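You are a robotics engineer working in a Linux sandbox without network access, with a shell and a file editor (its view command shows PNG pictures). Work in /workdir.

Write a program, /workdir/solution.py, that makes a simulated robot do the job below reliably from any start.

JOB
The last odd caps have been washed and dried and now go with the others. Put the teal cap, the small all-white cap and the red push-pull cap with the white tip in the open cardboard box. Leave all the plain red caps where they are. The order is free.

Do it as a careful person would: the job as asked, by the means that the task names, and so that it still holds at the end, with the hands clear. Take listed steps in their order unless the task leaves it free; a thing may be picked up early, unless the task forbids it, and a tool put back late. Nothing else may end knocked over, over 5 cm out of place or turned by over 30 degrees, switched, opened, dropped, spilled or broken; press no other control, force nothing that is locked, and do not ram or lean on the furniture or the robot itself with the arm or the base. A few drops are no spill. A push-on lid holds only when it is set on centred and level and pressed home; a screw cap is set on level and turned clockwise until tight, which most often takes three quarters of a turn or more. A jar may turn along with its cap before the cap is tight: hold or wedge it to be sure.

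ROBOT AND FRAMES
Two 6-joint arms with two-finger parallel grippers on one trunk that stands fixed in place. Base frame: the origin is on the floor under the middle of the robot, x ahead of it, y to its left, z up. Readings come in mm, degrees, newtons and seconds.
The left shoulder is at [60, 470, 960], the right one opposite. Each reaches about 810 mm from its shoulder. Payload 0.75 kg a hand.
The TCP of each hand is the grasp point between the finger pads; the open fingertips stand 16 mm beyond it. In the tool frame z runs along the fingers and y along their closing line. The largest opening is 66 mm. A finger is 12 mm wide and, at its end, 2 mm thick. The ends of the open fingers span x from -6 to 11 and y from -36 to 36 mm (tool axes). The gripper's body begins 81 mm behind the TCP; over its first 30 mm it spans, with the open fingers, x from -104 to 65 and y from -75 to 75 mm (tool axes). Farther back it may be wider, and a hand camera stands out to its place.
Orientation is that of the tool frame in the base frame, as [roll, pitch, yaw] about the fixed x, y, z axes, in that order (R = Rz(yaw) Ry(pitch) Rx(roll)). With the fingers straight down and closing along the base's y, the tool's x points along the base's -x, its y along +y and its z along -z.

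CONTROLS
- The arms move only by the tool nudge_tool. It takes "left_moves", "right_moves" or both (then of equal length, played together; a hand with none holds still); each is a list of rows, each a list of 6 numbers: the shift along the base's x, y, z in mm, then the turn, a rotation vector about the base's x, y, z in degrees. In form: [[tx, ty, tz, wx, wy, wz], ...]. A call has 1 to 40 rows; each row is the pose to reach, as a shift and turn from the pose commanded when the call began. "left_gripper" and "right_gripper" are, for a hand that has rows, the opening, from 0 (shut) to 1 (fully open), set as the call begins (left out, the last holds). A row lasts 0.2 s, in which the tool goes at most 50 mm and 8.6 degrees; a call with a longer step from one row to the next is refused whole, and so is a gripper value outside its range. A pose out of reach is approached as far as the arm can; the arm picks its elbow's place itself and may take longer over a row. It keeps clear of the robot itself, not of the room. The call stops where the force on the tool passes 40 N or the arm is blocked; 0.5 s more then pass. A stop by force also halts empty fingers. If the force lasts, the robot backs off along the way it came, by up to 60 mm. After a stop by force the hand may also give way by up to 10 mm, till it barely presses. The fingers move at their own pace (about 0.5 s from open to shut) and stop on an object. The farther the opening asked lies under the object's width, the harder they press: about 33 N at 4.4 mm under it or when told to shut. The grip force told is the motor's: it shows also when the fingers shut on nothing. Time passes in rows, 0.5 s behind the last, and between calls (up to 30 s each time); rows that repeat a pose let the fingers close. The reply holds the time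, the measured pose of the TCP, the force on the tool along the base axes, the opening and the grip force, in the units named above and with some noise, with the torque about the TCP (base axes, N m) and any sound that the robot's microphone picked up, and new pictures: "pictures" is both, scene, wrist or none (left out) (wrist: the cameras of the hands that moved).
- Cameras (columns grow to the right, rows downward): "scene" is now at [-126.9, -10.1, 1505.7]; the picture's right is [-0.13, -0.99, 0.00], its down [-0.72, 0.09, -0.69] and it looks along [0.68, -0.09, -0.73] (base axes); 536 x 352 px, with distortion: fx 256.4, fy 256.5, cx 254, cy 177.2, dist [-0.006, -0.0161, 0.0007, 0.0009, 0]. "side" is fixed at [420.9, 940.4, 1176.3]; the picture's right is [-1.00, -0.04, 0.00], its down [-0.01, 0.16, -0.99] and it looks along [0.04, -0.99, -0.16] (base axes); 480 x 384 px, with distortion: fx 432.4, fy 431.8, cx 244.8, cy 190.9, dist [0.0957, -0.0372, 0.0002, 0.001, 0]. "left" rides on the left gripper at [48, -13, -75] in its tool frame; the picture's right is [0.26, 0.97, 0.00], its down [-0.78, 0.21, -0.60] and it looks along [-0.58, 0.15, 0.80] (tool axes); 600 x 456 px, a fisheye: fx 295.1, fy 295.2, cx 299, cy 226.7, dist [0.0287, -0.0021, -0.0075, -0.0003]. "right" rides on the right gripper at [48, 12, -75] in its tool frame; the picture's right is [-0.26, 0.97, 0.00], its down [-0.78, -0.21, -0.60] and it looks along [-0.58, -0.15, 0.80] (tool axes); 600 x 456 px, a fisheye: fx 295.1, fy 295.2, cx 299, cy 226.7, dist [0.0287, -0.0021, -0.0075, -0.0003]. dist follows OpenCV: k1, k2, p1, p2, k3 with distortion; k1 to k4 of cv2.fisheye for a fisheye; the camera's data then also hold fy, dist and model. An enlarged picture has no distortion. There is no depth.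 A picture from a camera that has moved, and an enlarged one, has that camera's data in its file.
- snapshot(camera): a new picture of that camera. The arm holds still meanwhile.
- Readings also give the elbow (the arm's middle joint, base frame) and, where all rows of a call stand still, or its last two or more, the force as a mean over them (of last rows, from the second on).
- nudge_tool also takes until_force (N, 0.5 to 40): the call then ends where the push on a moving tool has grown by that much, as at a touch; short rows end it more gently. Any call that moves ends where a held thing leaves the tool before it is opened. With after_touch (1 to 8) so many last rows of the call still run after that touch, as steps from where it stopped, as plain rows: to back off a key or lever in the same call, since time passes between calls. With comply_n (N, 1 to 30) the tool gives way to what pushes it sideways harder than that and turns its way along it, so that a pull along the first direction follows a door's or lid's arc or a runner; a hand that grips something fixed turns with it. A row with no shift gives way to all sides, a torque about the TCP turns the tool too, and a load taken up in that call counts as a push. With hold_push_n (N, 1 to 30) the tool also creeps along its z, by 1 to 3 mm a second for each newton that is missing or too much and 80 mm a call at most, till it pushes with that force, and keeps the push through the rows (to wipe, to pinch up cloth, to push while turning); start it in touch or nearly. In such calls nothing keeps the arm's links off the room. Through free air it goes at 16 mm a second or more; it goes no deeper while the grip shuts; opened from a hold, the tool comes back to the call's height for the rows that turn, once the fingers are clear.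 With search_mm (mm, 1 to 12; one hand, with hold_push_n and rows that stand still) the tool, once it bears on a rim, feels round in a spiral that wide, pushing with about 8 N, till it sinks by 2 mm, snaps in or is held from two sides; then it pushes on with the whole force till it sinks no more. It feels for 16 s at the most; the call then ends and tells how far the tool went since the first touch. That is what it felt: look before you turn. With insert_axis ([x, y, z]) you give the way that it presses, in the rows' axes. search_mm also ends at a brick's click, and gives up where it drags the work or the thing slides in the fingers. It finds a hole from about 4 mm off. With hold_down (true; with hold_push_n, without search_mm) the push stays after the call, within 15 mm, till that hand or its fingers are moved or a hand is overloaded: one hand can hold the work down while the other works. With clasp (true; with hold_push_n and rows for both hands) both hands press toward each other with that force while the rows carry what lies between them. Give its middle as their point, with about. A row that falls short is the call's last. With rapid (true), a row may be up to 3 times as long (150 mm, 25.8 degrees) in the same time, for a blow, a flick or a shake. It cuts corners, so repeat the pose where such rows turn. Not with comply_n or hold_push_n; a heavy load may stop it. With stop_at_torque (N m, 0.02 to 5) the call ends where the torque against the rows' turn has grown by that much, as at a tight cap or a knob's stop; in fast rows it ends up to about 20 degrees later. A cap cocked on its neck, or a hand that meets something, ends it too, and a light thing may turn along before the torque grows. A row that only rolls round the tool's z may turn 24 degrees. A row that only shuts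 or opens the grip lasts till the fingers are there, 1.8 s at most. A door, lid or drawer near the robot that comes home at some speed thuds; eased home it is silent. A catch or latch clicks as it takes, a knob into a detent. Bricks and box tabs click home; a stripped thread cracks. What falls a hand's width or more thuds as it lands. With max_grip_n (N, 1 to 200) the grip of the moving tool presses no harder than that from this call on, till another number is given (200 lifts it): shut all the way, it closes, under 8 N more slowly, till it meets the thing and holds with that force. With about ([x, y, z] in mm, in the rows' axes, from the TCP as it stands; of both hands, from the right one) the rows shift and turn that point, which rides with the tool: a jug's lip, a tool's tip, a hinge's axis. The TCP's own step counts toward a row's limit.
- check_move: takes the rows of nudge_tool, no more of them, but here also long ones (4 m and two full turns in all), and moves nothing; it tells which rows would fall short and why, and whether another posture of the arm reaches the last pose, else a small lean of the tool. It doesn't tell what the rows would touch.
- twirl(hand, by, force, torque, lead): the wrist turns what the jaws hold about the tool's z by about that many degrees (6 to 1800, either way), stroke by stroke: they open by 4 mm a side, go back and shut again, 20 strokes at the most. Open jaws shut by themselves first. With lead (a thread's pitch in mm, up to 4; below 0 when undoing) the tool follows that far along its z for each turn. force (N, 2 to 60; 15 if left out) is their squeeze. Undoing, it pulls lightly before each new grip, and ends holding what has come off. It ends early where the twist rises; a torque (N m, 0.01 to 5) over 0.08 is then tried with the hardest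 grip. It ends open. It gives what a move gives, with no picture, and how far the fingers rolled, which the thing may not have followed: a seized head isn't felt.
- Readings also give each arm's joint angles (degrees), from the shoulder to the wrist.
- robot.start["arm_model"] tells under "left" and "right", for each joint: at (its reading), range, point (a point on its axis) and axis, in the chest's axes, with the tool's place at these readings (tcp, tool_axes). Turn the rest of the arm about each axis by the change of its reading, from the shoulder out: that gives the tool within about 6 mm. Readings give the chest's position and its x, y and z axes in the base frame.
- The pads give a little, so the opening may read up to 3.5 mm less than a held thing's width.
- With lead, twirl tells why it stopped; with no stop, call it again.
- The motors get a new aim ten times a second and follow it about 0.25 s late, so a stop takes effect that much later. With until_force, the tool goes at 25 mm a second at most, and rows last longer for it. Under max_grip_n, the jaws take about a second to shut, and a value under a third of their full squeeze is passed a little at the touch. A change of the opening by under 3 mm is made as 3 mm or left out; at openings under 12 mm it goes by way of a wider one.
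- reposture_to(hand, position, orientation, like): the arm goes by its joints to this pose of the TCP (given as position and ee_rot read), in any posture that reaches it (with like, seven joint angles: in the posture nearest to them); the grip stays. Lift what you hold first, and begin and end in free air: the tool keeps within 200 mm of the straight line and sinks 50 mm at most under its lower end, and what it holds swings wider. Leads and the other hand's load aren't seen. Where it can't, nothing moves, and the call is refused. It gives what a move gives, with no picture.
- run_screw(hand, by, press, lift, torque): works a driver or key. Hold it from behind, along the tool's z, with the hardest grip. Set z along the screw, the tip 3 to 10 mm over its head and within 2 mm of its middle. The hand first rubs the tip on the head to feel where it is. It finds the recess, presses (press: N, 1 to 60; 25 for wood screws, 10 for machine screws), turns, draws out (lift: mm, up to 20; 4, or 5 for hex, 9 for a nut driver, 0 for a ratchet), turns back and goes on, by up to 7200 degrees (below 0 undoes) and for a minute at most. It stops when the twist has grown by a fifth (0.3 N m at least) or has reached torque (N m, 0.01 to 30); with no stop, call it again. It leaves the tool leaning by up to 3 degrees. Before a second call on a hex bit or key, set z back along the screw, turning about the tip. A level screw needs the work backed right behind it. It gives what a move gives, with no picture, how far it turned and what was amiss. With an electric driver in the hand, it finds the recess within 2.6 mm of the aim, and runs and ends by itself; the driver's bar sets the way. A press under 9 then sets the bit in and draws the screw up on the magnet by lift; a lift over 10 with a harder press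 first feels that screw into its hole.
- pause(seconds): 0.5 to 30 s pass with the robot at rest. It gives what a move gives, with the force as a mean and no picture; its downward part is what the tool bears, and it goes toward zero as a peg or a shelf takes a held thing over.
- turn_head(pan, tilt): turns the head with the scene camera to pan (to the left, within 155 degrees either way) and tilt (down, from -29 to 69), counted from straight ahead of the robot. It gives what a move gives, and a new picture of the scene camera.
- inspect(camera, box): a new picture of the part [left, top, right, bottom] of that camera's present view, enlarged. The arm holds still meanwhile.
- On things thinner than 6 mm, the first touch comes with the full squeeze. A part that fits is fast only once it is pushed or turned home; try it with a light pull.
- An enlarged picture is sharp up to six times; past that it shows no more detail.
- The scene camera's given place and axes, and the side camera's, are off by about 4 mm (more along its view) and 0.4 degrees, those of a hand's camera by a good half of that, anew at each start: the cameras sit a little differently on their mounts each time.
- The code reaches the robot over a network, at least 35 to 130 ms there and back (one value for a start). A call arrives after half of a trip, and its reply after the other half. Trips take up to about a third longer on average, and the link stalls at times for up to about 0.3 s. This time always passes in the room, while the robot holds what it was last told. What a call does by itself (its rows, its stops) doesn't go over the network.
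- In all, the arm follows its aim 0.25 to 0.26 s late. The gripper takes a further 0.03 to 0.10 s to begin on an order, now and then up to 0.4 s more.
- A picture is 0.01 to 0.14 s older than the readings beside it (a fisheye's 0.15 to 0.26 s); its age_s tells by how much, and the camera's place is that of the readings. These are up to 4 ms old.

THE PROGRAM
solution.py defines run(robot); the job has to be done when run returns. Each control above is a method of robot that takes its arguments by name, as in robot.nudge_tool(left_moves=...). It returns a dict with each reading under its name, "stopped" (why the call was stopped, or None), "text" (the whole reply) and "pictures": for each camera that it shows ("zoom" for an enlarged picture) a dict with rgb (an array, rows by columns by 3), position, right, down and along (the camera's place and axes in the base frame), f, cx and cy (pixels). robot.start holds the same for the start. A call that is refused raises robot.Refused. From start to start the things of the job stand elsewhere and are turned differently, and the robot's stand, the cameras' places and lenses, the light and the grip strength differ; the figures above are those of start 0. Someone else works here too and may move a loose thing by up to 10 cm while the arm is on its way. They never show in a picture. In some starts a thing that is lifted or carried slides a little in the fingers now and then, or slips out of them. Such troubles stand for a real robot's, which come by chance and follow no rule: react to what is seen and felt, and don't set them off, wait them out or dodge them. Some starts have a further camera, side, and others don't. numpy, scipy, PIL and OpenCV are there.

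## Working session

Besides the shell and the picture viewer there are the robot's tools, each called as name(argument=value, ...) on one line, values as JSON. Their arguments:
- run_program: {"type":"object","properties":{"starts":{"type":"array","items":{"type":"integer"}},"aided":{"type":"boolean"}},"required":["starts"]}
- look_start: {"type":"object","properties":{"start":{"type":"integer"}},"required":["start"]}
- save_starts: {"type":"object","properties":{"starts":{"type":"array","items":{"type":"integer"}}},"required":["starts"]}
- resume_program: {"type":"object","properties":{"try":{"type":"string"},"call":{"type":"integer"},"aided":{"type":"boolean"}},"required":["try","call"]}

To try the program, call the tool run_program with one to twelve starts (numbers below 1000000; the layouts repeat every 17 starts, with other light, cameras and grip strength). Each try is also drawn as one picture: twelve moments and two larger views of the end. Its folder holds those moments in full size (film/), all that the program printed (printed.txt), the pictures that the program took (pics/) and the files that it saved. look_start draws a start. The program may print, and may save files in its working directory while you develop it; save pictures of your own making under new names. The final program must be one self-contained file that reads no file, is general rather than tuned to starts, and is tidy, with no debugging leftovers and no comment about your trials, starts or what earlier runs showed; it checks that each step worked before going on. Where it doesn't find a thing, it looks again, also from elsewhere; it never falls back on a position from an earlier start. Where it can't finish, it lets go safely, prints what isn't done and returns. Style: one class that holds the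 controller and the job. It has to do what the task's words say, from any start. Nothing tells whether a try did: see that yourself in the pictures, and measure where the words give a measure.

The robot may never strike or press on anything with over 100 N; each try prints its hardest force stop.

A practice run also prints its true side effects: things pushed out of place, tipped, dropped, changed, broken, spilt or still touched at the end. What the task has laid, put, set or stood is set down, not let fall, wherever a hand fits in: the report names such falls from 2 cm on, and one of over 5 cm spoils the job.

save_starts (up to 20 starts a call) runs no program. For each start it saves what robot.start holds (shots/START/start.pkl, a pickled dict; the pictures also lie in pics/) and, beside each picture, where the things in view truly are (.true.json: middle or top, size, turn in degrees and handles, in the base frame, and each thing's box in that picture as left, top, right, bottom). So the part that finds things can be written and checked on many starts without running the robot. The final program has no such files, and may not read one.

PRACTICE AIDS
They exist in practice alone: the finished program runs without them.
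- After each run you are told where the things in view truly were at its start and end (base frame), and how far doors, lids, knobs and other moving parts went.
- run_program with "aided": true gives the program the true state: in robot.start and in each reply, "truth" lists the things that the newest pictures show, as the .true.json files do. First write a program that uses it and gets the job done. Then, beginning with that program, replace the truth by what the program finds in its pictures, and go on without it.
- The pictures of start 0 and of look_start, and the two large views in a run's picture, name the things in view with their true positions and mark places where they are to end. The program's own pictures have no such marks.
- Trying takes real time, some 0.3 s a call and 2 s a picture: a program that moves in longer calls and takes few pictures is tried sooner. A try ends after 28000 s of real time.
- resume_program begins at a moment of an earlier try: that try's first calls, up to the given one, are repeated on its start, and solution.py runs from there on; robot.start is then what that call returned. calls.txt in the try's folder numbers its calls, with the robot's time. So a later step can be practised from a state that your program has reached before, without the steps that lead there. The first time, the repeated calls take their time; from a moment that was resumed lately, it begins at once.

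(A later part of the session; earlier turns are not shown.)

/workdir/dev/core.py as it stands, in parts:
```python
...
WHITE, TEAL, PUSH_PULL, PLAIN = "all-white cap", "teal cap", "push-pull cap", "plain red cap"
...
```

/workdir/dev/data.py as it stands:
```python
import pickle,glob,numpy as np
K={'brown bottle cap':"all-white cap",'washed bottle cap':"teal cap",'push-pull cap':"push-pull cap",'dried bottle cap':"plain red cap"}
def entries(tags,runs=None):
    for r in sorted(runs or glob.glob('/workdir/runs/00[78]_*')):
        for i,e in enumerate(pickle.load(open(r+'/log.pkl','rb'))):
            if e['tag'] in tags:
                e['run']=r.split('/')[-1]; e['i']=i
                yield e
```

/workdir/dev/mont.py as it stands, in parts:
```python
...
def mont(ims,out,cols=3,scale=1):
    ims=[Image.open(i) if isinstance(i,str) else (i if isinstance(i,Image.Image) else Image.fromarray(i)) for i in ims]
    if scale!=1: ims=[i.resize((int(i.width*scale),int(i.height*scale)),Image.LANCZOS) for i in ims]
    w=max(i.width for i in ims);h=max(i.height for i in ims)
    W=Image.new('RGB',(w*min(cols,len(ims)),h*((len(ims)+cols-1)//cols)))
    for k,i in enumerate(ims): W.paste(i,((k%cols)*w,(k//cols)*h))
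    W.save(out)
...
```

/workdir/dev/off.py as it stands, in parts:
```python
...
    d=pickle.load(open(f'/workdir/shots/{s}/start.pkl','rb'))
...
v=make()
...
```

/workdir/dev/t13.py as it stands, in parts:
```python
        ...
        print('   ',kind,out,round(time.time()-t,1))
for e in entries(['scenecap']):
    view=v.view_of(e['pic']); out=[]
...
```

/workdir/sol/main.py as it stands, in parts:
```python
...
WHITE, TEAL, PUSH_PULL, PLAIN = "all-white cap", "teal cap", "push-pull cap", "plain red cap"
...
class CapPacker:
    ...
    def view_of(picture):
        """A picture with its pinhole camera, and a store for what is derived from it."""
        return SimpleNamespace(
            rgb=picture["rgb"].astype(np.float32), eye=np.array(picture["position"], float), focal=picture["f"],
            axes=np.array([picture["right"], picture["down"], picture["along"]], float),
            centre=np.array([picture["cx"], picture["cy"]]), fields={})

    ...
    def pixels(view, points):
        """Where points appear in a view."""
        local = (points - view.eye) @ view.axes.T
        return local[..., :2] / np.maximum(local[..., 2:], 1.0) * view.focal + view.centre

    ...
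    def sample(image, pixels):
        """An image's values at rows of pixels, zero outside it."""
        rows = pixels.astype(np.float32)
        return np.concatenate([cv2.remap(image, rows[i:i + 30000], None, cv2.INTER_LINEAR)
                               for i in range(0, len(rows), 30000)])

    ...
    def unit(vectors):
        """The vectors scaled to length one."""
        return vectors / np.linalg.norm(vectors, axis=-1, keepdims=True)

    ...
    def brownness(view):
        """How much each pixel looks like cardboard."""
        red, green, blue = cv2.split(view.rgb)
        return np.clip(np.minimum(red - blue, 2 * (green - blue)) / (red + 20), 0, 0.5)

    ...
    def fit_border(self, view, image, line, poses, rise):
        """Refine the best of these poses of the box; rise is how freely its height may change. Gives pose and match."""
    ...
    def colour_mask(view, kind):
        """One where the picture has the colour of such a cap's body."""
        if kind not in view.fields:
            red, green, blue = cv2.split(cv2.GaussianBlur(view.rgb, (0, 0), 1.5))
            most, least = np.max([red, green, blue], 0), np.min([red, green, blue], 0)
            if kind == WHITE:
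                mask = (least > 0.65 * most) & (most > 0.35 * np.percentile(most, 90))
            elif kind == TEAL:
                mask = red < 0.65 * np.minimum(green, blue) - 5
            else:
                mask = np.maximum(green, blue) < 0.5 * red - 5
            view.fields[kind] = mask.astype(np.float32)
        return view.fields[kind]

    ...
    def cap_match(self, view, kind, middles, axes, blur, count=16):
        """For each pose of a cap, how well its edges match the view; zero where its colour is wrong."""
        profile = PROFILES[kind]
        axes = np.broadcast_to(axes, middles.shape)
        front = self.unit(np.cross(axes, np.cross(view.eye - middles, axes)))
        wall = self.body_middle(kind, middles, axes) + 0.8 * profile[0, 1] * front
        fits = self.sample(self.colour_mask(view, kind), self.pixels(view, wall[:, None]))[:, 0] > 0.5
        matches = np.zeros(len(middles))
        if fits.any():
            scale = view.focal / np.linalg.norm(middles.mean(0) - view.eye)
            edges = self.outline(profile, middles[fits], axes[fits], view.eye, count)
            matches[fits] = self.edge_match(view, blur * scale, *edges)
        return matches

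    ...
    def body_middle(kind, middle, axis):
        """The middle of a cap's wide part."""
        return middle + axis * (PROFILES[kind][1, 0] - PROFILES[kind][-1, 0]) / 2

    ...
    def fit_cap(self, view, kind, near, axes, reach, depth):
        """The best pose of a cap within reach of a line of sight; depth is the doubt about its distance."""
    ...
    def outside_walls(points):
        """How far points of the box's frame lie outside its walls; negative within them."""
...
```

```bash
        """A pose with the hand turned over, so that its camera looks down into the box, or None."""
        middle = self.box_to_base(BOX_RIM.mean(0))
        towards = self.unit((middle - self.arms[hand].shoulder) * [1, 1, 0])
        back, tilt, height = np.mgrid[0:121:10, 40:76:5, 70:131:15].reshape(3, -1)
        axes = self.tool_axes(np.degrees(np.arctan2(towards[1], towards[0])), tilt, -160 * HANDS[hand])
        points = middle - np.outer(back, towards) + np.outer(height, UP)
        room, joints = self.room(hand, points, axes, FULL_OPENING)
        merit = -back - 1.5 * tilt - 0.2 * height - 2 * np.maximum(35 - joints[:, 2], 0)
        best = np.argmax(np.where(room > 35, merit, -np.inf))
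        return (points[best], axes[best]) if room[best] > 35 else None

    # Kinematics

    @staticmethod
    def tool_axes(azimuth, tilt, roll=0.0):
        """The tool's axes with the fingers tilted from straight down toward the azimuth."""
        angles = np.stack(np.broadcast_arrays(azimuth, 180.0 - np.asarray(tilt), roll), -1)
        return Rotation.from_euler("ZYZ", angles, degrees=True).as_matrix()

    def joints(self, hand, points, axes):
        """The joint angles, elbow up, for poses of the tool."""
        arm = self.arms[hand]
        points = np.reshape(points, (-1, 3))
        axes = np.broadcast_to(axes, (len(points), 3, 3))
        x, y, up = (points - arm.tool * axes[:, :, 2] - arm.shoulder).T
        out = np.hypot(x, y)
        span = np.hypot(out, up)
        cosine = (arm.upper ** 2 + span ** 2 - arm.fore ** 2) / (2 * arm.upper * span)
        upper = np.arctan2(up, out) + np.arccos(np.clip(cosine, -1, 1))
        fore = np.arctan2(up - arm.upper * np.sin(upper), out - arm.upper * np.cos(upper))
        yaw = np.arctan2(y, x)
        forearm = Rotation.from_euler("ZY", np.c_[yaw, -fore])
        wrist = (forearm.inv() * Rotation.from_matrix(axes @ FOREARM_TO_TOOL.T)).as_euler("XYX")
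        return np.degrees(np.c_[yaw, np.pi / 2 - upper, upper - fore, wrist])

    def poses(self, hand, joints):
        """The TCPs, tool axes and elbows for rows of joint angles."""
        arm = self.arms[hand]
        angles = np.radians(np.reshape(joints, (-1, 6)))
        yaw, upper = angles[:, 0], np.pi / 2 - angles[:, 1]
        forearm = Rotation.from_euler("ZY", np.c_[yaw, angles[:, 2] - upper])
        elbows = arm.shoulder + Rotation.from_euler("ZY", np.c_[yaw, -upper]).apply([arm.upper, 0, 0])
        axes = (forearm * Rotation.from_euler("XYX", angles[:, 3:])).as_matrix() @ FOREARM_TO_TOOL
        return elbows + forearm.apply([arm.fore, 0, 0]) + arm.tool * axes[:, :, 2], axes, elbows

    def pose(self, hand, state=None):
        """The TCP and the tool's axes as read."""
        state = state or self.state
        turn = Rotation.from_euler("xyz", state[hand + "_ee_rot"], degrees=True)
        return np.array(state[hand + "_position"], float), turn.as_matrix()

    def posture(self, hand):
        """The joint angles that belong to the present pose."""
        return self.joints(hand, *self.pose(hand))[0]

    # Motion. Each move tells whether it arrived.

    def park(self, hand):
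        """Take the hand out of the way, in front of its shoulder."""
        home = self.arms[hand].shoulder + HOME
        for _ in range(3):
            if np.linalg.norm(self.pose(hand)[0] - home) < 50:
                return
            if self.rise(hand):
                self.swing(hand, home, self.tool_axes(0, 0))

    def rise(self, hand):
        """Lift the hand above the box. From the table it first backs off along its fingers."""
        point, axes = self.pose(hand)
        if point[2] < self.box[2] + 50:
            point = point - BACK_OFF * axes[:, 2]
            if not self.slide(hand, point, axes, GENTLE):
                return False
        return self.slide(hand, self.overhead(point), axes)

    def swing(self, hand, point, axes):
        """Go to a pose by the joints, raising the shoulder on the way as far as the box asks."""
        start, end = self.posture(hand), self.joints(hand, point, axes)[0]
        count = int(np.abs(end - start).max() / 2) + 3
        arch = np.outer(np.sin(np.linspace(0, np.pi, count)), [0, -1, 0, 0, 0, 0])
        paths = [np.linspace(start, end, count) + lift * arch for lift in (0, 3, 6, 10, 15, 20, 28)]
        rooms = [self.clearance(hand, path, FULL_OPENING) for path in paths]
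        enough = min(45, rooms[0][0], rooms[0][-1]) - 3
        path = paths[np.argmax([min(room.min(), enough) for room in rooms])]
        return self.follow(hand, path[1:], BRISK) and self.slide(hand, point, axes)

    def slide(self, hand, point, axes, step=BRISK, within=10.0):
        """Go straight to a point, and correct what the soft joints leave over."""
        for _ in range(4):
            start = self.pose(hand)[0]
            distance = np.linalg.norm(point - start)
            if distance < within:
                return True
            line = np.linspace(start, point, int(distance / 15) + 2)[1:]
            if not self.follow(hand, self.joints(hand, line, axes), step):
                return False
        return np.linalg.norm(point - self.pose(hand)[0]) < 3 * within

    def follow(self, hand, path, step):
        """Follow a path of joint angles, aiming ahead of it by the arm's sag and by each joint's friction."""
        arm = self.arms[hand]
        path = self.resample(hand, np.vstack([self.posture(hand), path]), step)
        sag = arm.aim - path[0] - arm.heading * JOINT_LAG
        aims, farthest = [arm.aim], path[0]
        for joints in path[1:]:
            moved = joints - farthest
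            arm.heading = np.where(np.abs(moved) > 0.1, np.sign(moved), arm.heading)
            farthest = np.where(moved * arm.heading > 0, joints, farthest)
            aim = joints + sag + arm.heading * JOINT_LAG
            parts = int(self.row_counts(hand, [aims[-1], aim], 46.0)[0]) + 1
            aims += list(np.linspace(aims[-1], aim, parts + 1)[1:])
        aims = aims[1:] + aims[-1:]
        return all(self.play(hand, aims[first:first + 40]) for first in range(0, len(aims), 40))

    def row_counts(self, hand, path, step):
        """How many rows of this step each piece of a path takes."""
        points, axes, _ = self.poses(hand, path)
        turns = Rotation.from_matrix(axes[1:] @ axes[:-1].transpose(0, 2, 1)).magnitude()
        shifts = np.linalg.norm(np.diff(points, axis=0), axis=1)
        return np.maximum(shifts / step, np.degrees(turns) / min(step / 4, 8.0))

    def resample(self, hand, path, step):
        """The path in rows that ease in and out."""
        along = np.r_[0, np.cumsum(self.row_counts(hand, path, step) + 1e-6)]
        count = int(along[-1] * 1.2) + 2
        speed = np.minimum(np.minimum(np.arange(1, count + 1), np.arange(count, 0, -1)), 3)
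        marks = np.r_[0, np.cumsum(speed)] / speed.sum() * along[-1]
        return np.stack([np.interp(marks, along, column) for column in path.T], 1)

    def set_opening(self, hand, width):
        """Open or shut the fingers while the arm holds still."""
        self.arms[hand].shut = width == 0
        return self.play(hand, [self.arms[hand].aim] * 4, **{hand + "_gripper": float(width / FULL_OPENING)})

    def play(self, hand, aims, **options):
        """Send rows of joint angles as one call."""
        points, axes, _ = self.poses(hand, [self.arms[hand].aim, *aims])
        turns = Rotation.from_matrix(axes[1:] @ axes[0].T).as_rotvec(degrees=True)
        rows = np.c_[points[1:] - points[0], turns].tolist()
        self.state = self.robot.nudge_tool(**{hand + "_moves": rows}, **options)
        self.arms[hand].aim = aims[-1]
        if self.state["stopped"]:
            self.reset_aim(hand)
        return not self.state["stopped"]

    def reset_aim(self, hand):
        """Take the present pose as the commanded one, as it is at the start and after a stop."""
        self.arms[hand].aim, self.arms[hand].heading = self.posture(hand), np.zeros(6)


def run(robot):
    """Do the job with this robot."""
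    CapPacker(robot).run()
E
sed -i 's/fore=np.linalg.norm(wrist - elbow), tool=np.linalg.norm(model\["tcp"\] - wrist))/fore=np.linalg.norm(wrist - elbow), tool=np.linalg.norm(model["tcp"] - wrist), shut=False)/' sol/main.py
cat > dev/off.py <<'E'
import sys,time,os,json,pickle; sys.path.insert(0,'/workdir/dev'); sys.path.insert(0,'/workdir/sol')
from data import *; from mont import mont; from main import *
np.set_printoptions(precision=1,suppress=True,linewidth=190)
def make(s=0):
    d=pickle.load(open(f'/workdir/shots/{s}/start.pkl','rb'))
    return CapPacker(SimpleNamespace(start=d))
v=make()
def draw(view,img,points,strokes,col=(0,255,0),k=1):
    for p,s in zip(points,strokes):
        if np.abs(s).sum()>0:
            a,b=(v.pixels(view,np.array([p-s*.3,p+s*.3]))+.5)*k-.5
            cv2.line(img,tuple(np.round(a*16).astype(int)),tuple(np.round(b*16).astype(int)),col,1,cv2.LINE_AA,4)
def drawcap(view,img,cap,col=(0,255,0),k=1):
    P,S=v.outline(PROFILES[cap.kind],cap.middle[None],cap.axis[None],view.eye,24); draw(view,img,P[0],S[0],col,k)
def tbox(truth):
    b=[t for t in truth if t['name']=='cardboard box'][0]; return np.r_[b['centre'][:2],720,b['yaw']%360-180]
E
cat > dev/t15.py <<'E'
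from off import *
ims=[]
for e in entries(['insidez']):
    if e['run']=='008_start14': continue
    v=make(); v.box=e['box']; view=v.view_of(e['pic']); t=time.time()
    shifts = np.mgrid[-50:51:5, -50:51:5, 0:1, -6:7:3].reshape(4, -1).T
    seen, _ = v.fit_border(view, np.maximum(v.brownness(view), 0.22), FLOOR_EDGE, v.box + shifts, 0)
    turn = Rotation.from_euler("z", seen[3], degrees=True).as_matrix()
    view.eye, view.axes = (view.eye - seen[:3]) @ turn, view.axes @ turn
    truth={K[t_['name']]:np.array(t_['centre'])-v.box[:3] for t_ in e['truth'] if t_['name'] in K and v.outside_walls(np.array(t_['centre'])-v.box[:3])<0}
    out=[]
    for kind in WANTED:
        s=kind[:4]+('*' if kind in truth else ' ')+':'
        for near in v.cap_candidates(view,kind,FLOOR_SPOTS):
            c=v.fit_cap(view,kind,near,RESTING_AXES,6,8); ok=kind in truth and np.linalg.norm((c.middle-truth[kind])[:2])<12
            s+=f" {'T' if ok else 'f'}{c.match:.2f}"
            if kind==PUSH_PULL: s+=f"/{v.fit_cap(view,PLAIN,c.middle,RESTING_AXES,10,8).match:.2f}"
        out.append(s)
    print(e['run'][4:],e['cam'][0],' | '.join(out),round(time.time()-t,1))
E
cd dev && python t15.py
```

```text
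start3 r all- : f0.70 f0.41 f0.39 | teal : | push*: T0.90/0.74 f0.64/0.88 f0.60/0.80 f0.70/0.82 f0.64/0.78 1.3
start3 l all-*: f0.88 T0.69 f0.53 f0.41 f0.52 | teal : | push*: T0.94/0.83 f0.65/0.75 f0.68/0.84 f0.66/0.78 f0.47/0.68 1.3
start3 l all-*: f0.87 f0.72 T0.70 f0.50 f0.39 | teal*: T0.82 | push*: T0.95/0.84 f0.70/0.82 f0.65/0.77 f0.62/0.79 f0.43/0.70 1.4
start9 r all- : f0.85 f0.38 | teal*: | push : f0.66/0.86 f0.64/0.82 f0.68/0.79 f0.58/0.78 f0.55/0.75 1.3
start9 l all-*: T0.90 f0.74 f0.45 f0.40 f0.41 | teal*: T0.84 | push : f0.72/0.87 f0.65/0.82 f0.66/0.83 f0.71/0.82 f0.65/0.81 1.5
start9 r all-*: T0.90 f0.85 f0.33 | teal*: T0.82 | push*: f0.68/0.87 f0.57/0.68 f0.58/0.86 f0.63/0.80 f0.61/0.79 1.4
start1 l all- : f0.44 f0.36 f0.43 f0.39 | teal : | push : f0.62/0.80 f0.64/0.86 f0.61/0.77 f0.54/0.72 f0.58/0.80 1.3
start1 l all-*: T0.88 f0.36 | teal : | push : f0.56/0.77 f0.65/0.86 f0.58/0.83 f0.64/0.79 f0.57/0.73 1.3
start1 r all-*: T0.89 f0.50 f0.44 f0.37 f0.30 | teal*: T0.76 | push : f0.67/0.88 f0.62/0.81 f0.60/0.82 f0.59/0.79 f0.67/0.83 1.4
start1 r all-*: T0.88 f0.63 f0.47 f0.39 f0.33 | teal*: T0.60 | push*: f0.68/0.88 f0.61/0.80 f0.64/0.79 f0.66/0.83 f0.55/0.80 1.5
start10 l all- : f0.34 | teal : | push : f0.71/0.82 f0.69/0.87 f0.62/0.83 f0.63/0.76 f0.49/0.74 1.1
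start10 r all- : f0.43 f0.40 f0.51 f0.48 f0.63 | teal : | push*: T0.75/0.78 f0.65/0.80 f0.64/0.88 f0.54/0.74 f0.59/0.79 1.2
start10 r all- : f0.64 f0.61 f0.49 f0.41 f0.42 | teal*: T0.74 | push*: T0.75/0.78 f0.66/0.87 f0.63/0.80 f0.57/0.76 f0.67/0.80 1.4
start11 r all- : f0.60 f0.38 f0.45 f0.55 f0.56 | teal*: T0.80 | push : f0.68/0.87 f0.64/0.78 f0.69/0.81 f0.60/0.85 f0.58/0.80 1.3
start11 r all- : f0.66 f0.48 f0.39 f0.53 f0.43 | teal*: T0.79 | push*: f0.67/0.85 f0.64/0.78 f0.58/0.81 f0.58/0.75 f0.64/0.80 1.5
start11 l all-*: f0.55 T0.79 f0.57 f0.44 f0.50 | teal*: T0.78 | push*: f0.63/0.82 f0.70/0.86 f0.52/0.72 f0.53/0.78 f0.36/0.74 1.7
start12 r all- : f0.70 f0.35 f0.37 f0.47 | teal : | push*: T0.90/0.77 f0.65/0.89 f0.68/0.83 f0.65/0.80 f0.57/0.78 1.3
start12 l all-*: f0.89 T0.88 f0.45 f0.52 | teal : | push*: T0.96/0.86 f0.70/0.86 f0.66/0.80 f0.48/0.70 f0.54/0.75 1.3
start12 r all-*: T0.83 f0.71 f0.62 f0.35 f0.45 | teal*: f0.71 T0.72 | push*: T0.90/0.78 f0.67/0.89 f0.69/0.83 f0.63/0.83 f0.63/0.80 1.4
start15 l all-*: T0.90 f0.41 | teal : | push : f0.64/0.80 f0.66/0.78 f0.58/0.75 f0.37/0.71 f0.42/0.65 1.3
start15 r all-*: T0.87 f0.51 f0.48 f0.33 f0.37 | teal : | push*: f0.62/0.86 f0.62/0.78 f0.57/0.80 f0.56/0.83 f0.52/0.69 1.5
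start15 r all-*: T0.87 f0.81 f0.37 f0.34 f0.37 | teal*: T0.88 | push*: f0.65/0.86 f0.64/0.79 f0.58/0.79 f0.52/0.73 f0.56/0.82 1.5
start16 r all- : f0.76 f0.48 f0.44 f0.36 | teal*: T0.82 | push : f0.63/0.80 f0.65/0.89 f0.69/0.84 f0.59/0.77 f0.56/0.79 1.4
start16 l all-*: T0.86 f0.72 f0.46 f0.50 f0.41 | teal*: T0.86 | push : f0.67/0.79 f0.67/0.81 f0.55/0.72 f0.64/0.78 f0.60/0.75 1.4
start16 r all-*: T0.88 f0.77 f0.39 f0.41 f0.41 | teal*: T0.82 | push*: T0.77/0.76 f0.67/0.89 f0.65/0.83 f0.68/0.84 f0.63/0.81 1.4
start2 l all-*: T0.88 | teal : | push : f0.66/0.80 f0.60/0.76 f0.64/0.77 f0.46/0.61 f0.57/0.74 1.2
start2 l all-*: T0.89 f0.46 f0.75 f0.42 f0.35 | teal*: T0.85 | push : f0.65/0.79 f0.57/0.70 f0.61/0.75 f0.50/0.54 1.2
start5 l all-*: T0.90 f0.45 f0.43 f0.41 f0.46 | teal : | push : f0.69/0.86 f0.66/0.82 f0.61/0.80 f0.53/0.66 f0.47/0.71 1.1
start5 r all-*: T0.86 f0.52 f0.40 f0.27 f0.47 | teal : | push*: f0.69/0.84 f0.68/0.90 f0.62/0.80 f0.61/0.82 f0.61/0.79 1.2
start5 r all-*: T0.88 f0.53 f0.41 f0.63 f0.47 | teal*: T0.84 | push*: f0.65/0.90 f0.70/0.85 f0.62/0.80 f0.60/0.78 f0.65/0.86 1.3
start6 r all- : f0.77 f0.61 f0.59 f0.41 f0.47 | teal*: T0.82 | push : f0.60/0.88 f0.62/0.80 f0.66/0.80 f0.55/0.75 f0.55/0.74 1.4
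start6 l all-*: T0.84 f0.76 f0.54 f0.44 f0.39 | teal*: T0.82 | push : f0.68/0.83 f0.66/0.80 f0.60/0.76 f0.43/0.47 f0.62/0.74 1.4
start6 l all-*: T0.83 f0.76 f0.54 f0.47 f0.36 | teal*: T0.82 | push*: T0.67/0.71 f0.69/0.83 f0.67/0.81 f0.50/0.51 f0.59/0.73 1.3
start7 r all- : f0.64 f0.46 f0.43 f0.37 | teal : | push*: T0.89/0.73 f0.65/0.89 f0.69/0.85 f0.59/0.81 f0.66/0.80 1.2
start7 l all-*: f0.89 T0.83 | teal : | push*: T0.95/0.84 f0.69/0.82 f0.54/0.72 f0.52/0.70 f0.65/0.78 1.1
start7 r all-*: T0.80 f0.77 f0.53 f0.39 f0.42 | teal*: T0.79 | push*: T0.89/0.75 f0.66/0.90 f0.69/0.84 f0.60/0.81 f0.65/0.87 1.5
start8 r all- : f0.75 f0.44 f0.38 f0.37 f0.42 | teal*: T0.79 | push : f0.66/0.88 f0.70/0.86 f0.58/0.79 f0.57/0.74 f0.60/0.80 1.5
start8 l all-*: T0.87 f0.40 f0.68 f0.43 f0.37 | teal*: T0.84 | push : f0.67/0.84 f0.70/0.87 f0.58/0.75 f0.63/0.77 f0.59/0.79 1.5
start8 r all-*: T0.86 f0.72 f0.44 f0.42 f0.40 | teal*: T0.79 | push*: T0.79/0.77 f0.65/0.88 f0.69/0.84 f0.61/0.75 f0.61/0.85 1.5
```

```bash
cd /workdir/dev && cat > t16.py <<'E'
from off import *
import collections
S=collections.defaultdict(list)
def patch(view,p,r=4):
    g=np.mgrid[-r:r+1:2,-r:r+1:2].reshape(2,-1).T@view.axes[:2]+p
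    return np.median(v.sample(view.rgb,v.pixels(view,g[None]))[0],0)
for e in entries(['insidez','scenecap']):
    if e['run']=='008_start14': continue
    view=v.view_of(e['pic'])
    if e['tag']=='insidez':
        v.box=e['box']
        shifts = np.mgrid[-50:51:5, -50:51:5, 0:1, -6:7:3].reshape(4, -1).T
        seen, _ = v.fit_border(view, np.maximum(v.brownness(view), 0.22), FLOOR_EDGE, v.box + shifts, 0)
        turn = Rotation.from_euler("z", seen[3], degrees=True).as_matrix()
        view.eye, view.axes = (view.eye - seen[:3]) @ turn, view.axes @ turn
        for t in e['truth']:
            p=np.array(t['centre'])-v.box[:3]
            if t['name'] in K and v.outside_walls(p)<0: S['in '+K[t['name']]].append(patch(view,p))
        S['in floor'].append(patch(view,np.array([-50,20,4.]),10)); S['in floor'].append(patch(view,np.array([20,100,4.]),10))
        S['in red'].append(patch(view,np.array([40,-50,20.]),20)); S['in wall'].append(patch(view,np.array([105,50,30.]),10))
    else:
        if e['kind']==PUSH_PULL:
            S['tip'].append(patch(view,e['at']+[0,0,14],2)); S['pp'].append(patch(view,e['at']+[-8,0,-12],2))
        else: S[e['kind']].append(patch(view,e['at']))
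        S['table'].append(patch(view,e['at']*[1,1,0]+[0,30,720]))
for k,c in S.items():
    c=np.array(c); q=lambda x:np.percentile(x,[0,10,50,90,100]).round(2).tolist()
    print(k,len(c),'\n   r/g',q(c[:,0]/c[:,1].astype(float)),'b/g',q(c[:,2]/c[:,1].astype(float)),'b/r',q(c[:,2]/c[:,0].astype(float)),'max',q(c.max(1).astype(float)))
E
python t16.py
```

```text
all-white cap 13 
   r/g [0.96, 0.97, 1.0, 1.03, 1.06] b/g [0.94, 0.95, 0.98, 1.02, 1.05] b/r [0.89, 0.92, 0.97, 1.06, 1.08] max [137.39, 183.98, 204.96, 243.86, 250.66]
table 39 
   r/g [0.98, 0.99, 1.03, 1.06, 1.1] b/g [0.94, 0.95, 0.99, 1.03, 1.06] b/r [0.86, 0.9, 0.96, 1.05, 1.08] max [148.98, 154.81, 184.59, 219.87, 235.87]
teal cap 13 
   r/g [0.01, 0.03, 0.07, 0.19, 0.24] b/g [1.19, 1.19, 1.22, 1.28, 1.31] b/r [5.04, 6.42, 18.73, 45.42, 103.6] max [112.67, 152.6, 178.46, 220.0, 233.12]
tip 13 
   r/g [0.97, 0.97, 1.02, 1.07, 1.25] b/g [1.0, 1.01, 1.03, 1.09, 1.1] b/r [0.82, 0.95, 1.02, 1.12, 1.13] max [110.78, 139.65, 196.83, 242.11, 251.3]
pp 13 
   r/g [2.61, 2.74, 3.65, 4.22, 4.56] b/g [1.04, 1.09, 1.16, 1.24, 1.25] b/r [0.27, 0.28, 0.32, 0.39, 0.43] max [78.9, 93.4, 141.02, 155.13, 160.03]
in push-pull cap 22 
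   r/g [0.99, 1.01, 4.07, 8.94, 11.15] b/g [1.0, 1.01, 1.19, 1.66, 1.8] b/r [0.15, 0.18, 0.31, 1.04, 1.05] max [81.28, 95.39, 130.18, 164.28, 191.45]
in floor 78 
   r/g [1.0, 1.04, 1.1, 1.15, 2.15] b/g [0.73, 0.77, 0.8, 0.85, 1.08] b/r [0.49, 0.67, 0.73, 0.8, 0.85] max [59.03, 81.18, 104.65, 134.24, 144.72]
in red 39 
   r/g [3.81, 4.36, 4.96, 6.45, 9.09] b/g [0.94, 1.04, 1.13, 1.25, 1.41] b/r [0.16, 0.19, 0.23, 0.26, 0.28] max [90.5, 102.87, 116.88, 141.11, 159.06]
in wall 39 
   r/g [1.25, 1.3, 1.35, 1.41, 1.46] b/g [0.58, 0.62, 0.66, 0.69, 0.7] b/r [0.4, 0.45, 0.49, 0.53, 0.55] max [55.25, 75.38, 89.57, 102.79, 114.28]
in all-white cap 26 
   r/g [0.96, 0.99, 1.01, 1.04, 1.11] b/g [0.91, 0.93, 0.97, 1.01, 1.01] b/r [0.86, 0.89, 0.96, 1.02, 1.05] max [100.64, 126.0, 145.79, 166.05, 183.0]
in teal cap 24 
   r/g [0.03, 0.05, 0.29, 0.64, 0.65] b/g [1.08, 1.17, 1.21, 1.33, 1.4] b/r [1.69, 1.81, 4.38, 26.9, 52.78] max [87.79, 108.59, 133.58, 155.71, 168.44]
```

```bash
cd /workdir && python - <<'E'
import re
s=open('sol/main.py').read()
def rep(a,b):
    global s
    assert s.count(a)==1,(s.count(a),a)
    s=s.replace(a,b)
rep('''                mask = (least > 0.65 * most) & (most > 0.35 * np.percentile(most, 90))
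            elif kind == TEAL:
                mask = red < 0.65 * np.minimum(green, blue) - 5
            else:
                mask = np.maximum(green, blue) < 0.5 * red - 5
''','''                mask = (least > 0.76 * most) & (most > 0.35 * np.percentile(most, 90))
            elif kind == TEAL:
                mask = red < 0.78 * np.minimum(green, blue) - 3
            else:
                mask = np.maximum(green, blue) < 0.55 * red - 3
''')
rep('''        front = self.unit(np.cross(axes, np.cross(view.eye - middles, axes)))
        wall = self.body_middle(kind, middles, axes) + 0.8 * profile[0, 1] * front
        fits = self.sample(self.colour_mask(view, kind), self.pixels(view, wall[:, None]))[:, 0] > 0.5
''','''        side = 0.8 * profile[0, 1] * self.unit(np.cross(view.eye - middles, axes))
        front = np.cross(axes, side)
        wall = self.body_middle(kind, middles, axes) + [front, 0.6 * front + 0.8 * side, 0.6 * front - 0.8 * side]
        top = middles + axes * (profile[-1, 0] / 2 - 4)
        fits = ((self.coloured(view, kind, wall).mean(0) > 0.6)
                & (self.coloured(view, WHITE if kind == PUSH_PULL else kind, top) > 0.5))
''')
rep('''    @staticmethod
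    def outline(''','''    def coloured(self, view, kind, points):
        """One for each point that is seen in the colour of such a cap's body."""
        pixels = self.pixels(view, points).reshape(-1, 1, 2)
        return self.sample(self.colour_mask(view, kind), pixels).reshape(points.shape[:-1])

    @staticmethod
    def outline(''')
open('sol/main.py','w').write(s)
E
cd dev && python t15.py
```

```text
start3 r all- : f0.70 | teal : | push*: T0.90/0.40 0.4
start3 l all-*: f0.88 T0.69 | teal : | push*: T0.94/0.34 0.5
start3 l all-*: f0.87 T0.70 f0.42 | teal*: T0.82 | push*: T0.95/0.37 0.6
start9 r all- : | teal*: T0.79 | push : 0.3
start9 l all-*: T0.90 | teal*: T0.85 | push : 0.4
start9 r all-*: T0.90 f0.33 | teal*: T0.82 | push*: T0.66/0.61 0.5
start1 l all- : | teal : | push : 0.1
start1 l all-*: T0.88 | teal : | push : 0.3
start1 r all-*: T0.89 | teal*: T0.76 | push : 0.4
start1 r all-*: T0.88 f0.42 f0.30 | teal*: T0.60 | push*: T0.63/0.57 0.6
start10 l all- : | teal : | push : 0.2
start10 r all- : f0.45 f0.43 f0.45 f0.37 f0.33 | teal : | push*: T0.75/0.78 f0.48/0.82 0.8
start10 r all- : f0.43 f0.35 f0.32 | teal*: T0.74 | push*: T0.75/0.79 f0.44/0.79 0.8
start11 r all- : f0.36 f0.43 f0.34 f0.44 | teal*: T0.80 | push : f0.36/0.78 0.7
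start11 r all- : f0.48 f0.30 f0.36 f0.59 f0.39 | teal*: T0.79 | push*: f0.40/0.80 0.8
start11 l all-*: T0.79 f0.56 f0.50 f0.37 | teal*: T0.78 | push*: f0.35/0.75 T0.62/0.63 0.9
start12 r all- : f0.70 | teal : | push*: T0.90/0.40 0.4
start12 l all-*: f0.89 T0.88 | teal : | push*: T0.96/0.31 0.5
start12 r all-*: T0.83 f0.74 | teal*: T0.60 | push*: T0.90/0.40 0.5
start15 l all-*: T0.90 | teal : | push : 0.3
start15 r all-*: T0.87 f0.44 | teal : | push*: 0.3
start15 r all-*: T0.87 f0.56 | teal*: T0.88 | push*: 0.4
start16 r all- : | teal*: T0.82 | push : 0.3
start16 l all-*: T0.86 | teal*: T0.86 | push : 0.4
start16 r all-*: T0.88 f0.53 | teal*: T0.82 | push*: T0.77/0.75 0.5
start2 l all-*: T0.88 | teal : | push : 0.3
start2 l all-*: T0.89 f0.35 | teal*: T0.85 | push : 0.3
start5 l all-*: T0.90 | teal : | push : 0.2
start5 r all-*: T0.86 f0.52 | teal : | push*: T0.71/0.69 0.4
start5 r all-*: T0.88 f0.53 | teal*: T0.84 | push*: f0.39/0.71 0.5
start6 r all- : f0.41 f0.47 f0.35 | teal*: T0.81 | push : 0.5
start6 l all-*: T0.84 f0.36 | teal*: T0.82 | push : f0.39/0.77 0.6
start6 l all-*: T0.83 f0.37 f0.52 | teal*: T0.82 | push*: T0.67/0.71 0.6
start7 r all- : f0.62 | teal : | push*: T0.89/0.34 0.4
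start7 l all-*: f0.89 T0.83 | teal : | push*: T0.95/0.42 0.4
start7 r all-*: T0.80 f0.53 | teal*: T0.79 | push*: T0.89/0.41 0.5
start8 r all- : | teal*: T0.79 | push : 0.3
start8 l all-*: T0.87 | teal*: T0.84 | push : 0.3
start8 r all-*: T0.86 | teal*: T0.79 | push*: T0.79/0.77 0.5
```

```bash
cd /workdir/dev && cat > t17.py <<'E'
from off import *
ims=[]
for e in entries(['insidez']):
    if e['run']=='008_start14': continue
    v=make(); v.box=e['box']; view=v.view_of(e['pic'])
    pp=[t for t in e['truth'] if t['name']=='push-pull cap' and v.outside_walls(np.array(t['centre'])-v.box[:3])<0 and t['tilt']>30]
    if not pp: continue
    shifts = np.mgrid[-50:51:5, -50:51:5, 0:1, -6:7:3].reshape(4, -1).T
    seen, _ = v.fit_border(view, np.maximum(v.brownness(view), 0.22), FLOOR_EDGE, v.box + shifts, 0)
    turn = Rotation.from_euler("z", seen[3], degrees=True).as_matrix()
    view.eye, view.axes = (view.eye - seen[:3]) @ turn, view.axes @ turn
    p=np.array(pp[0]['centre'])-v.box[:3]
    view.fields[WHITE]=np.ones(view.rgb.shape[:2],np.float32)
    c=v.fit_cap(view,PUSH_PULL,p,RESTING_AXES,8,8)
    tip=c.middle+c.axis*13; print(e['run'],pp[0]['tilt'],pp[0]['size'],p,round(c.match,2),v.sample(cv2.GaussianBlur(view.rgb,(0,0),1.5),v.pixels(view,tip[None,None]))[0,0])
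    k=5; img=cv2.resize(np.clip(view.rgb*1.5,0,255).astype(np.uint8),None,fx=k,fy=k,interpolation=cv2.INTER_CUBIC); drawcap(view,img,c,k=k)
    u=(v.pixels(view,c.middle)*k).astype(int); img=np.pad(img,((200,200),(200,200),(0,0))); ims.append(img[u[1]+20:u[1]+380,u[0]+20:u[0]+380])
mont(ims,'/workdir/pics/a.png',5,1)
E
python t17.py
```

```text
007_start9 90 [28.0, 28.0, 38.0] [82. 20. 18.] 0.66 [158.4 149.8 144.2]
008_start1 90 [28.0, 28.0, 38.0] [ 91. 108.  18.] 0.63 [121.3 115.1 117.7]
008_start10 90 [28.0, 28.0, 38.0] [32. 95. 18.] 0.75 [173.4 178.7 189.9]
008_start10 90 [28.0, 28.0, 38.0] [30. 93. 18.] 0.75 [161.4 166.8 176.9]
008_start11 90 [28.0, 28.0, 38.0] [77. 10. 18.] 0.64 [148.6 152.2 167.4]
008_start11 90 [28.0, 28.0, 38.0] [77. 10. 18.] 0.62 [128.1 127.1 135. ]
008_start15 90 [28.0, 28.0, 38.0] [64. 14. 18.] 0.65 [132.4 124.4 125.5]
008_start15 90 [28.0, 28.0, 38.0] [66.  3. 18.] 0.59 [142.  134.1 135. ]
008_start16 90 [28.0, 28.0, 38.0] [ 86. 101.  18.] 0.77 [140.7 132.5 134.1]
008_start5 90 [28.0, 28.0, 38.0] [-11.  42.  18.] 0.71 [139.  137.  145.5]
008_start5 90 [28.0, 28.0, 38.0] [-2. 50. 18.] 0.66 [127.9 126.8 134.3]
008_start6 90 [28.0, 28.0, 38.0] [77.  0. 18.] 0.67 [116.7 116.4 123. ]
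008_start8 90 [28.0, 28.0, 38.0] [75. 97. 18.] 0.79 [153.1 149.5 153. ]
```

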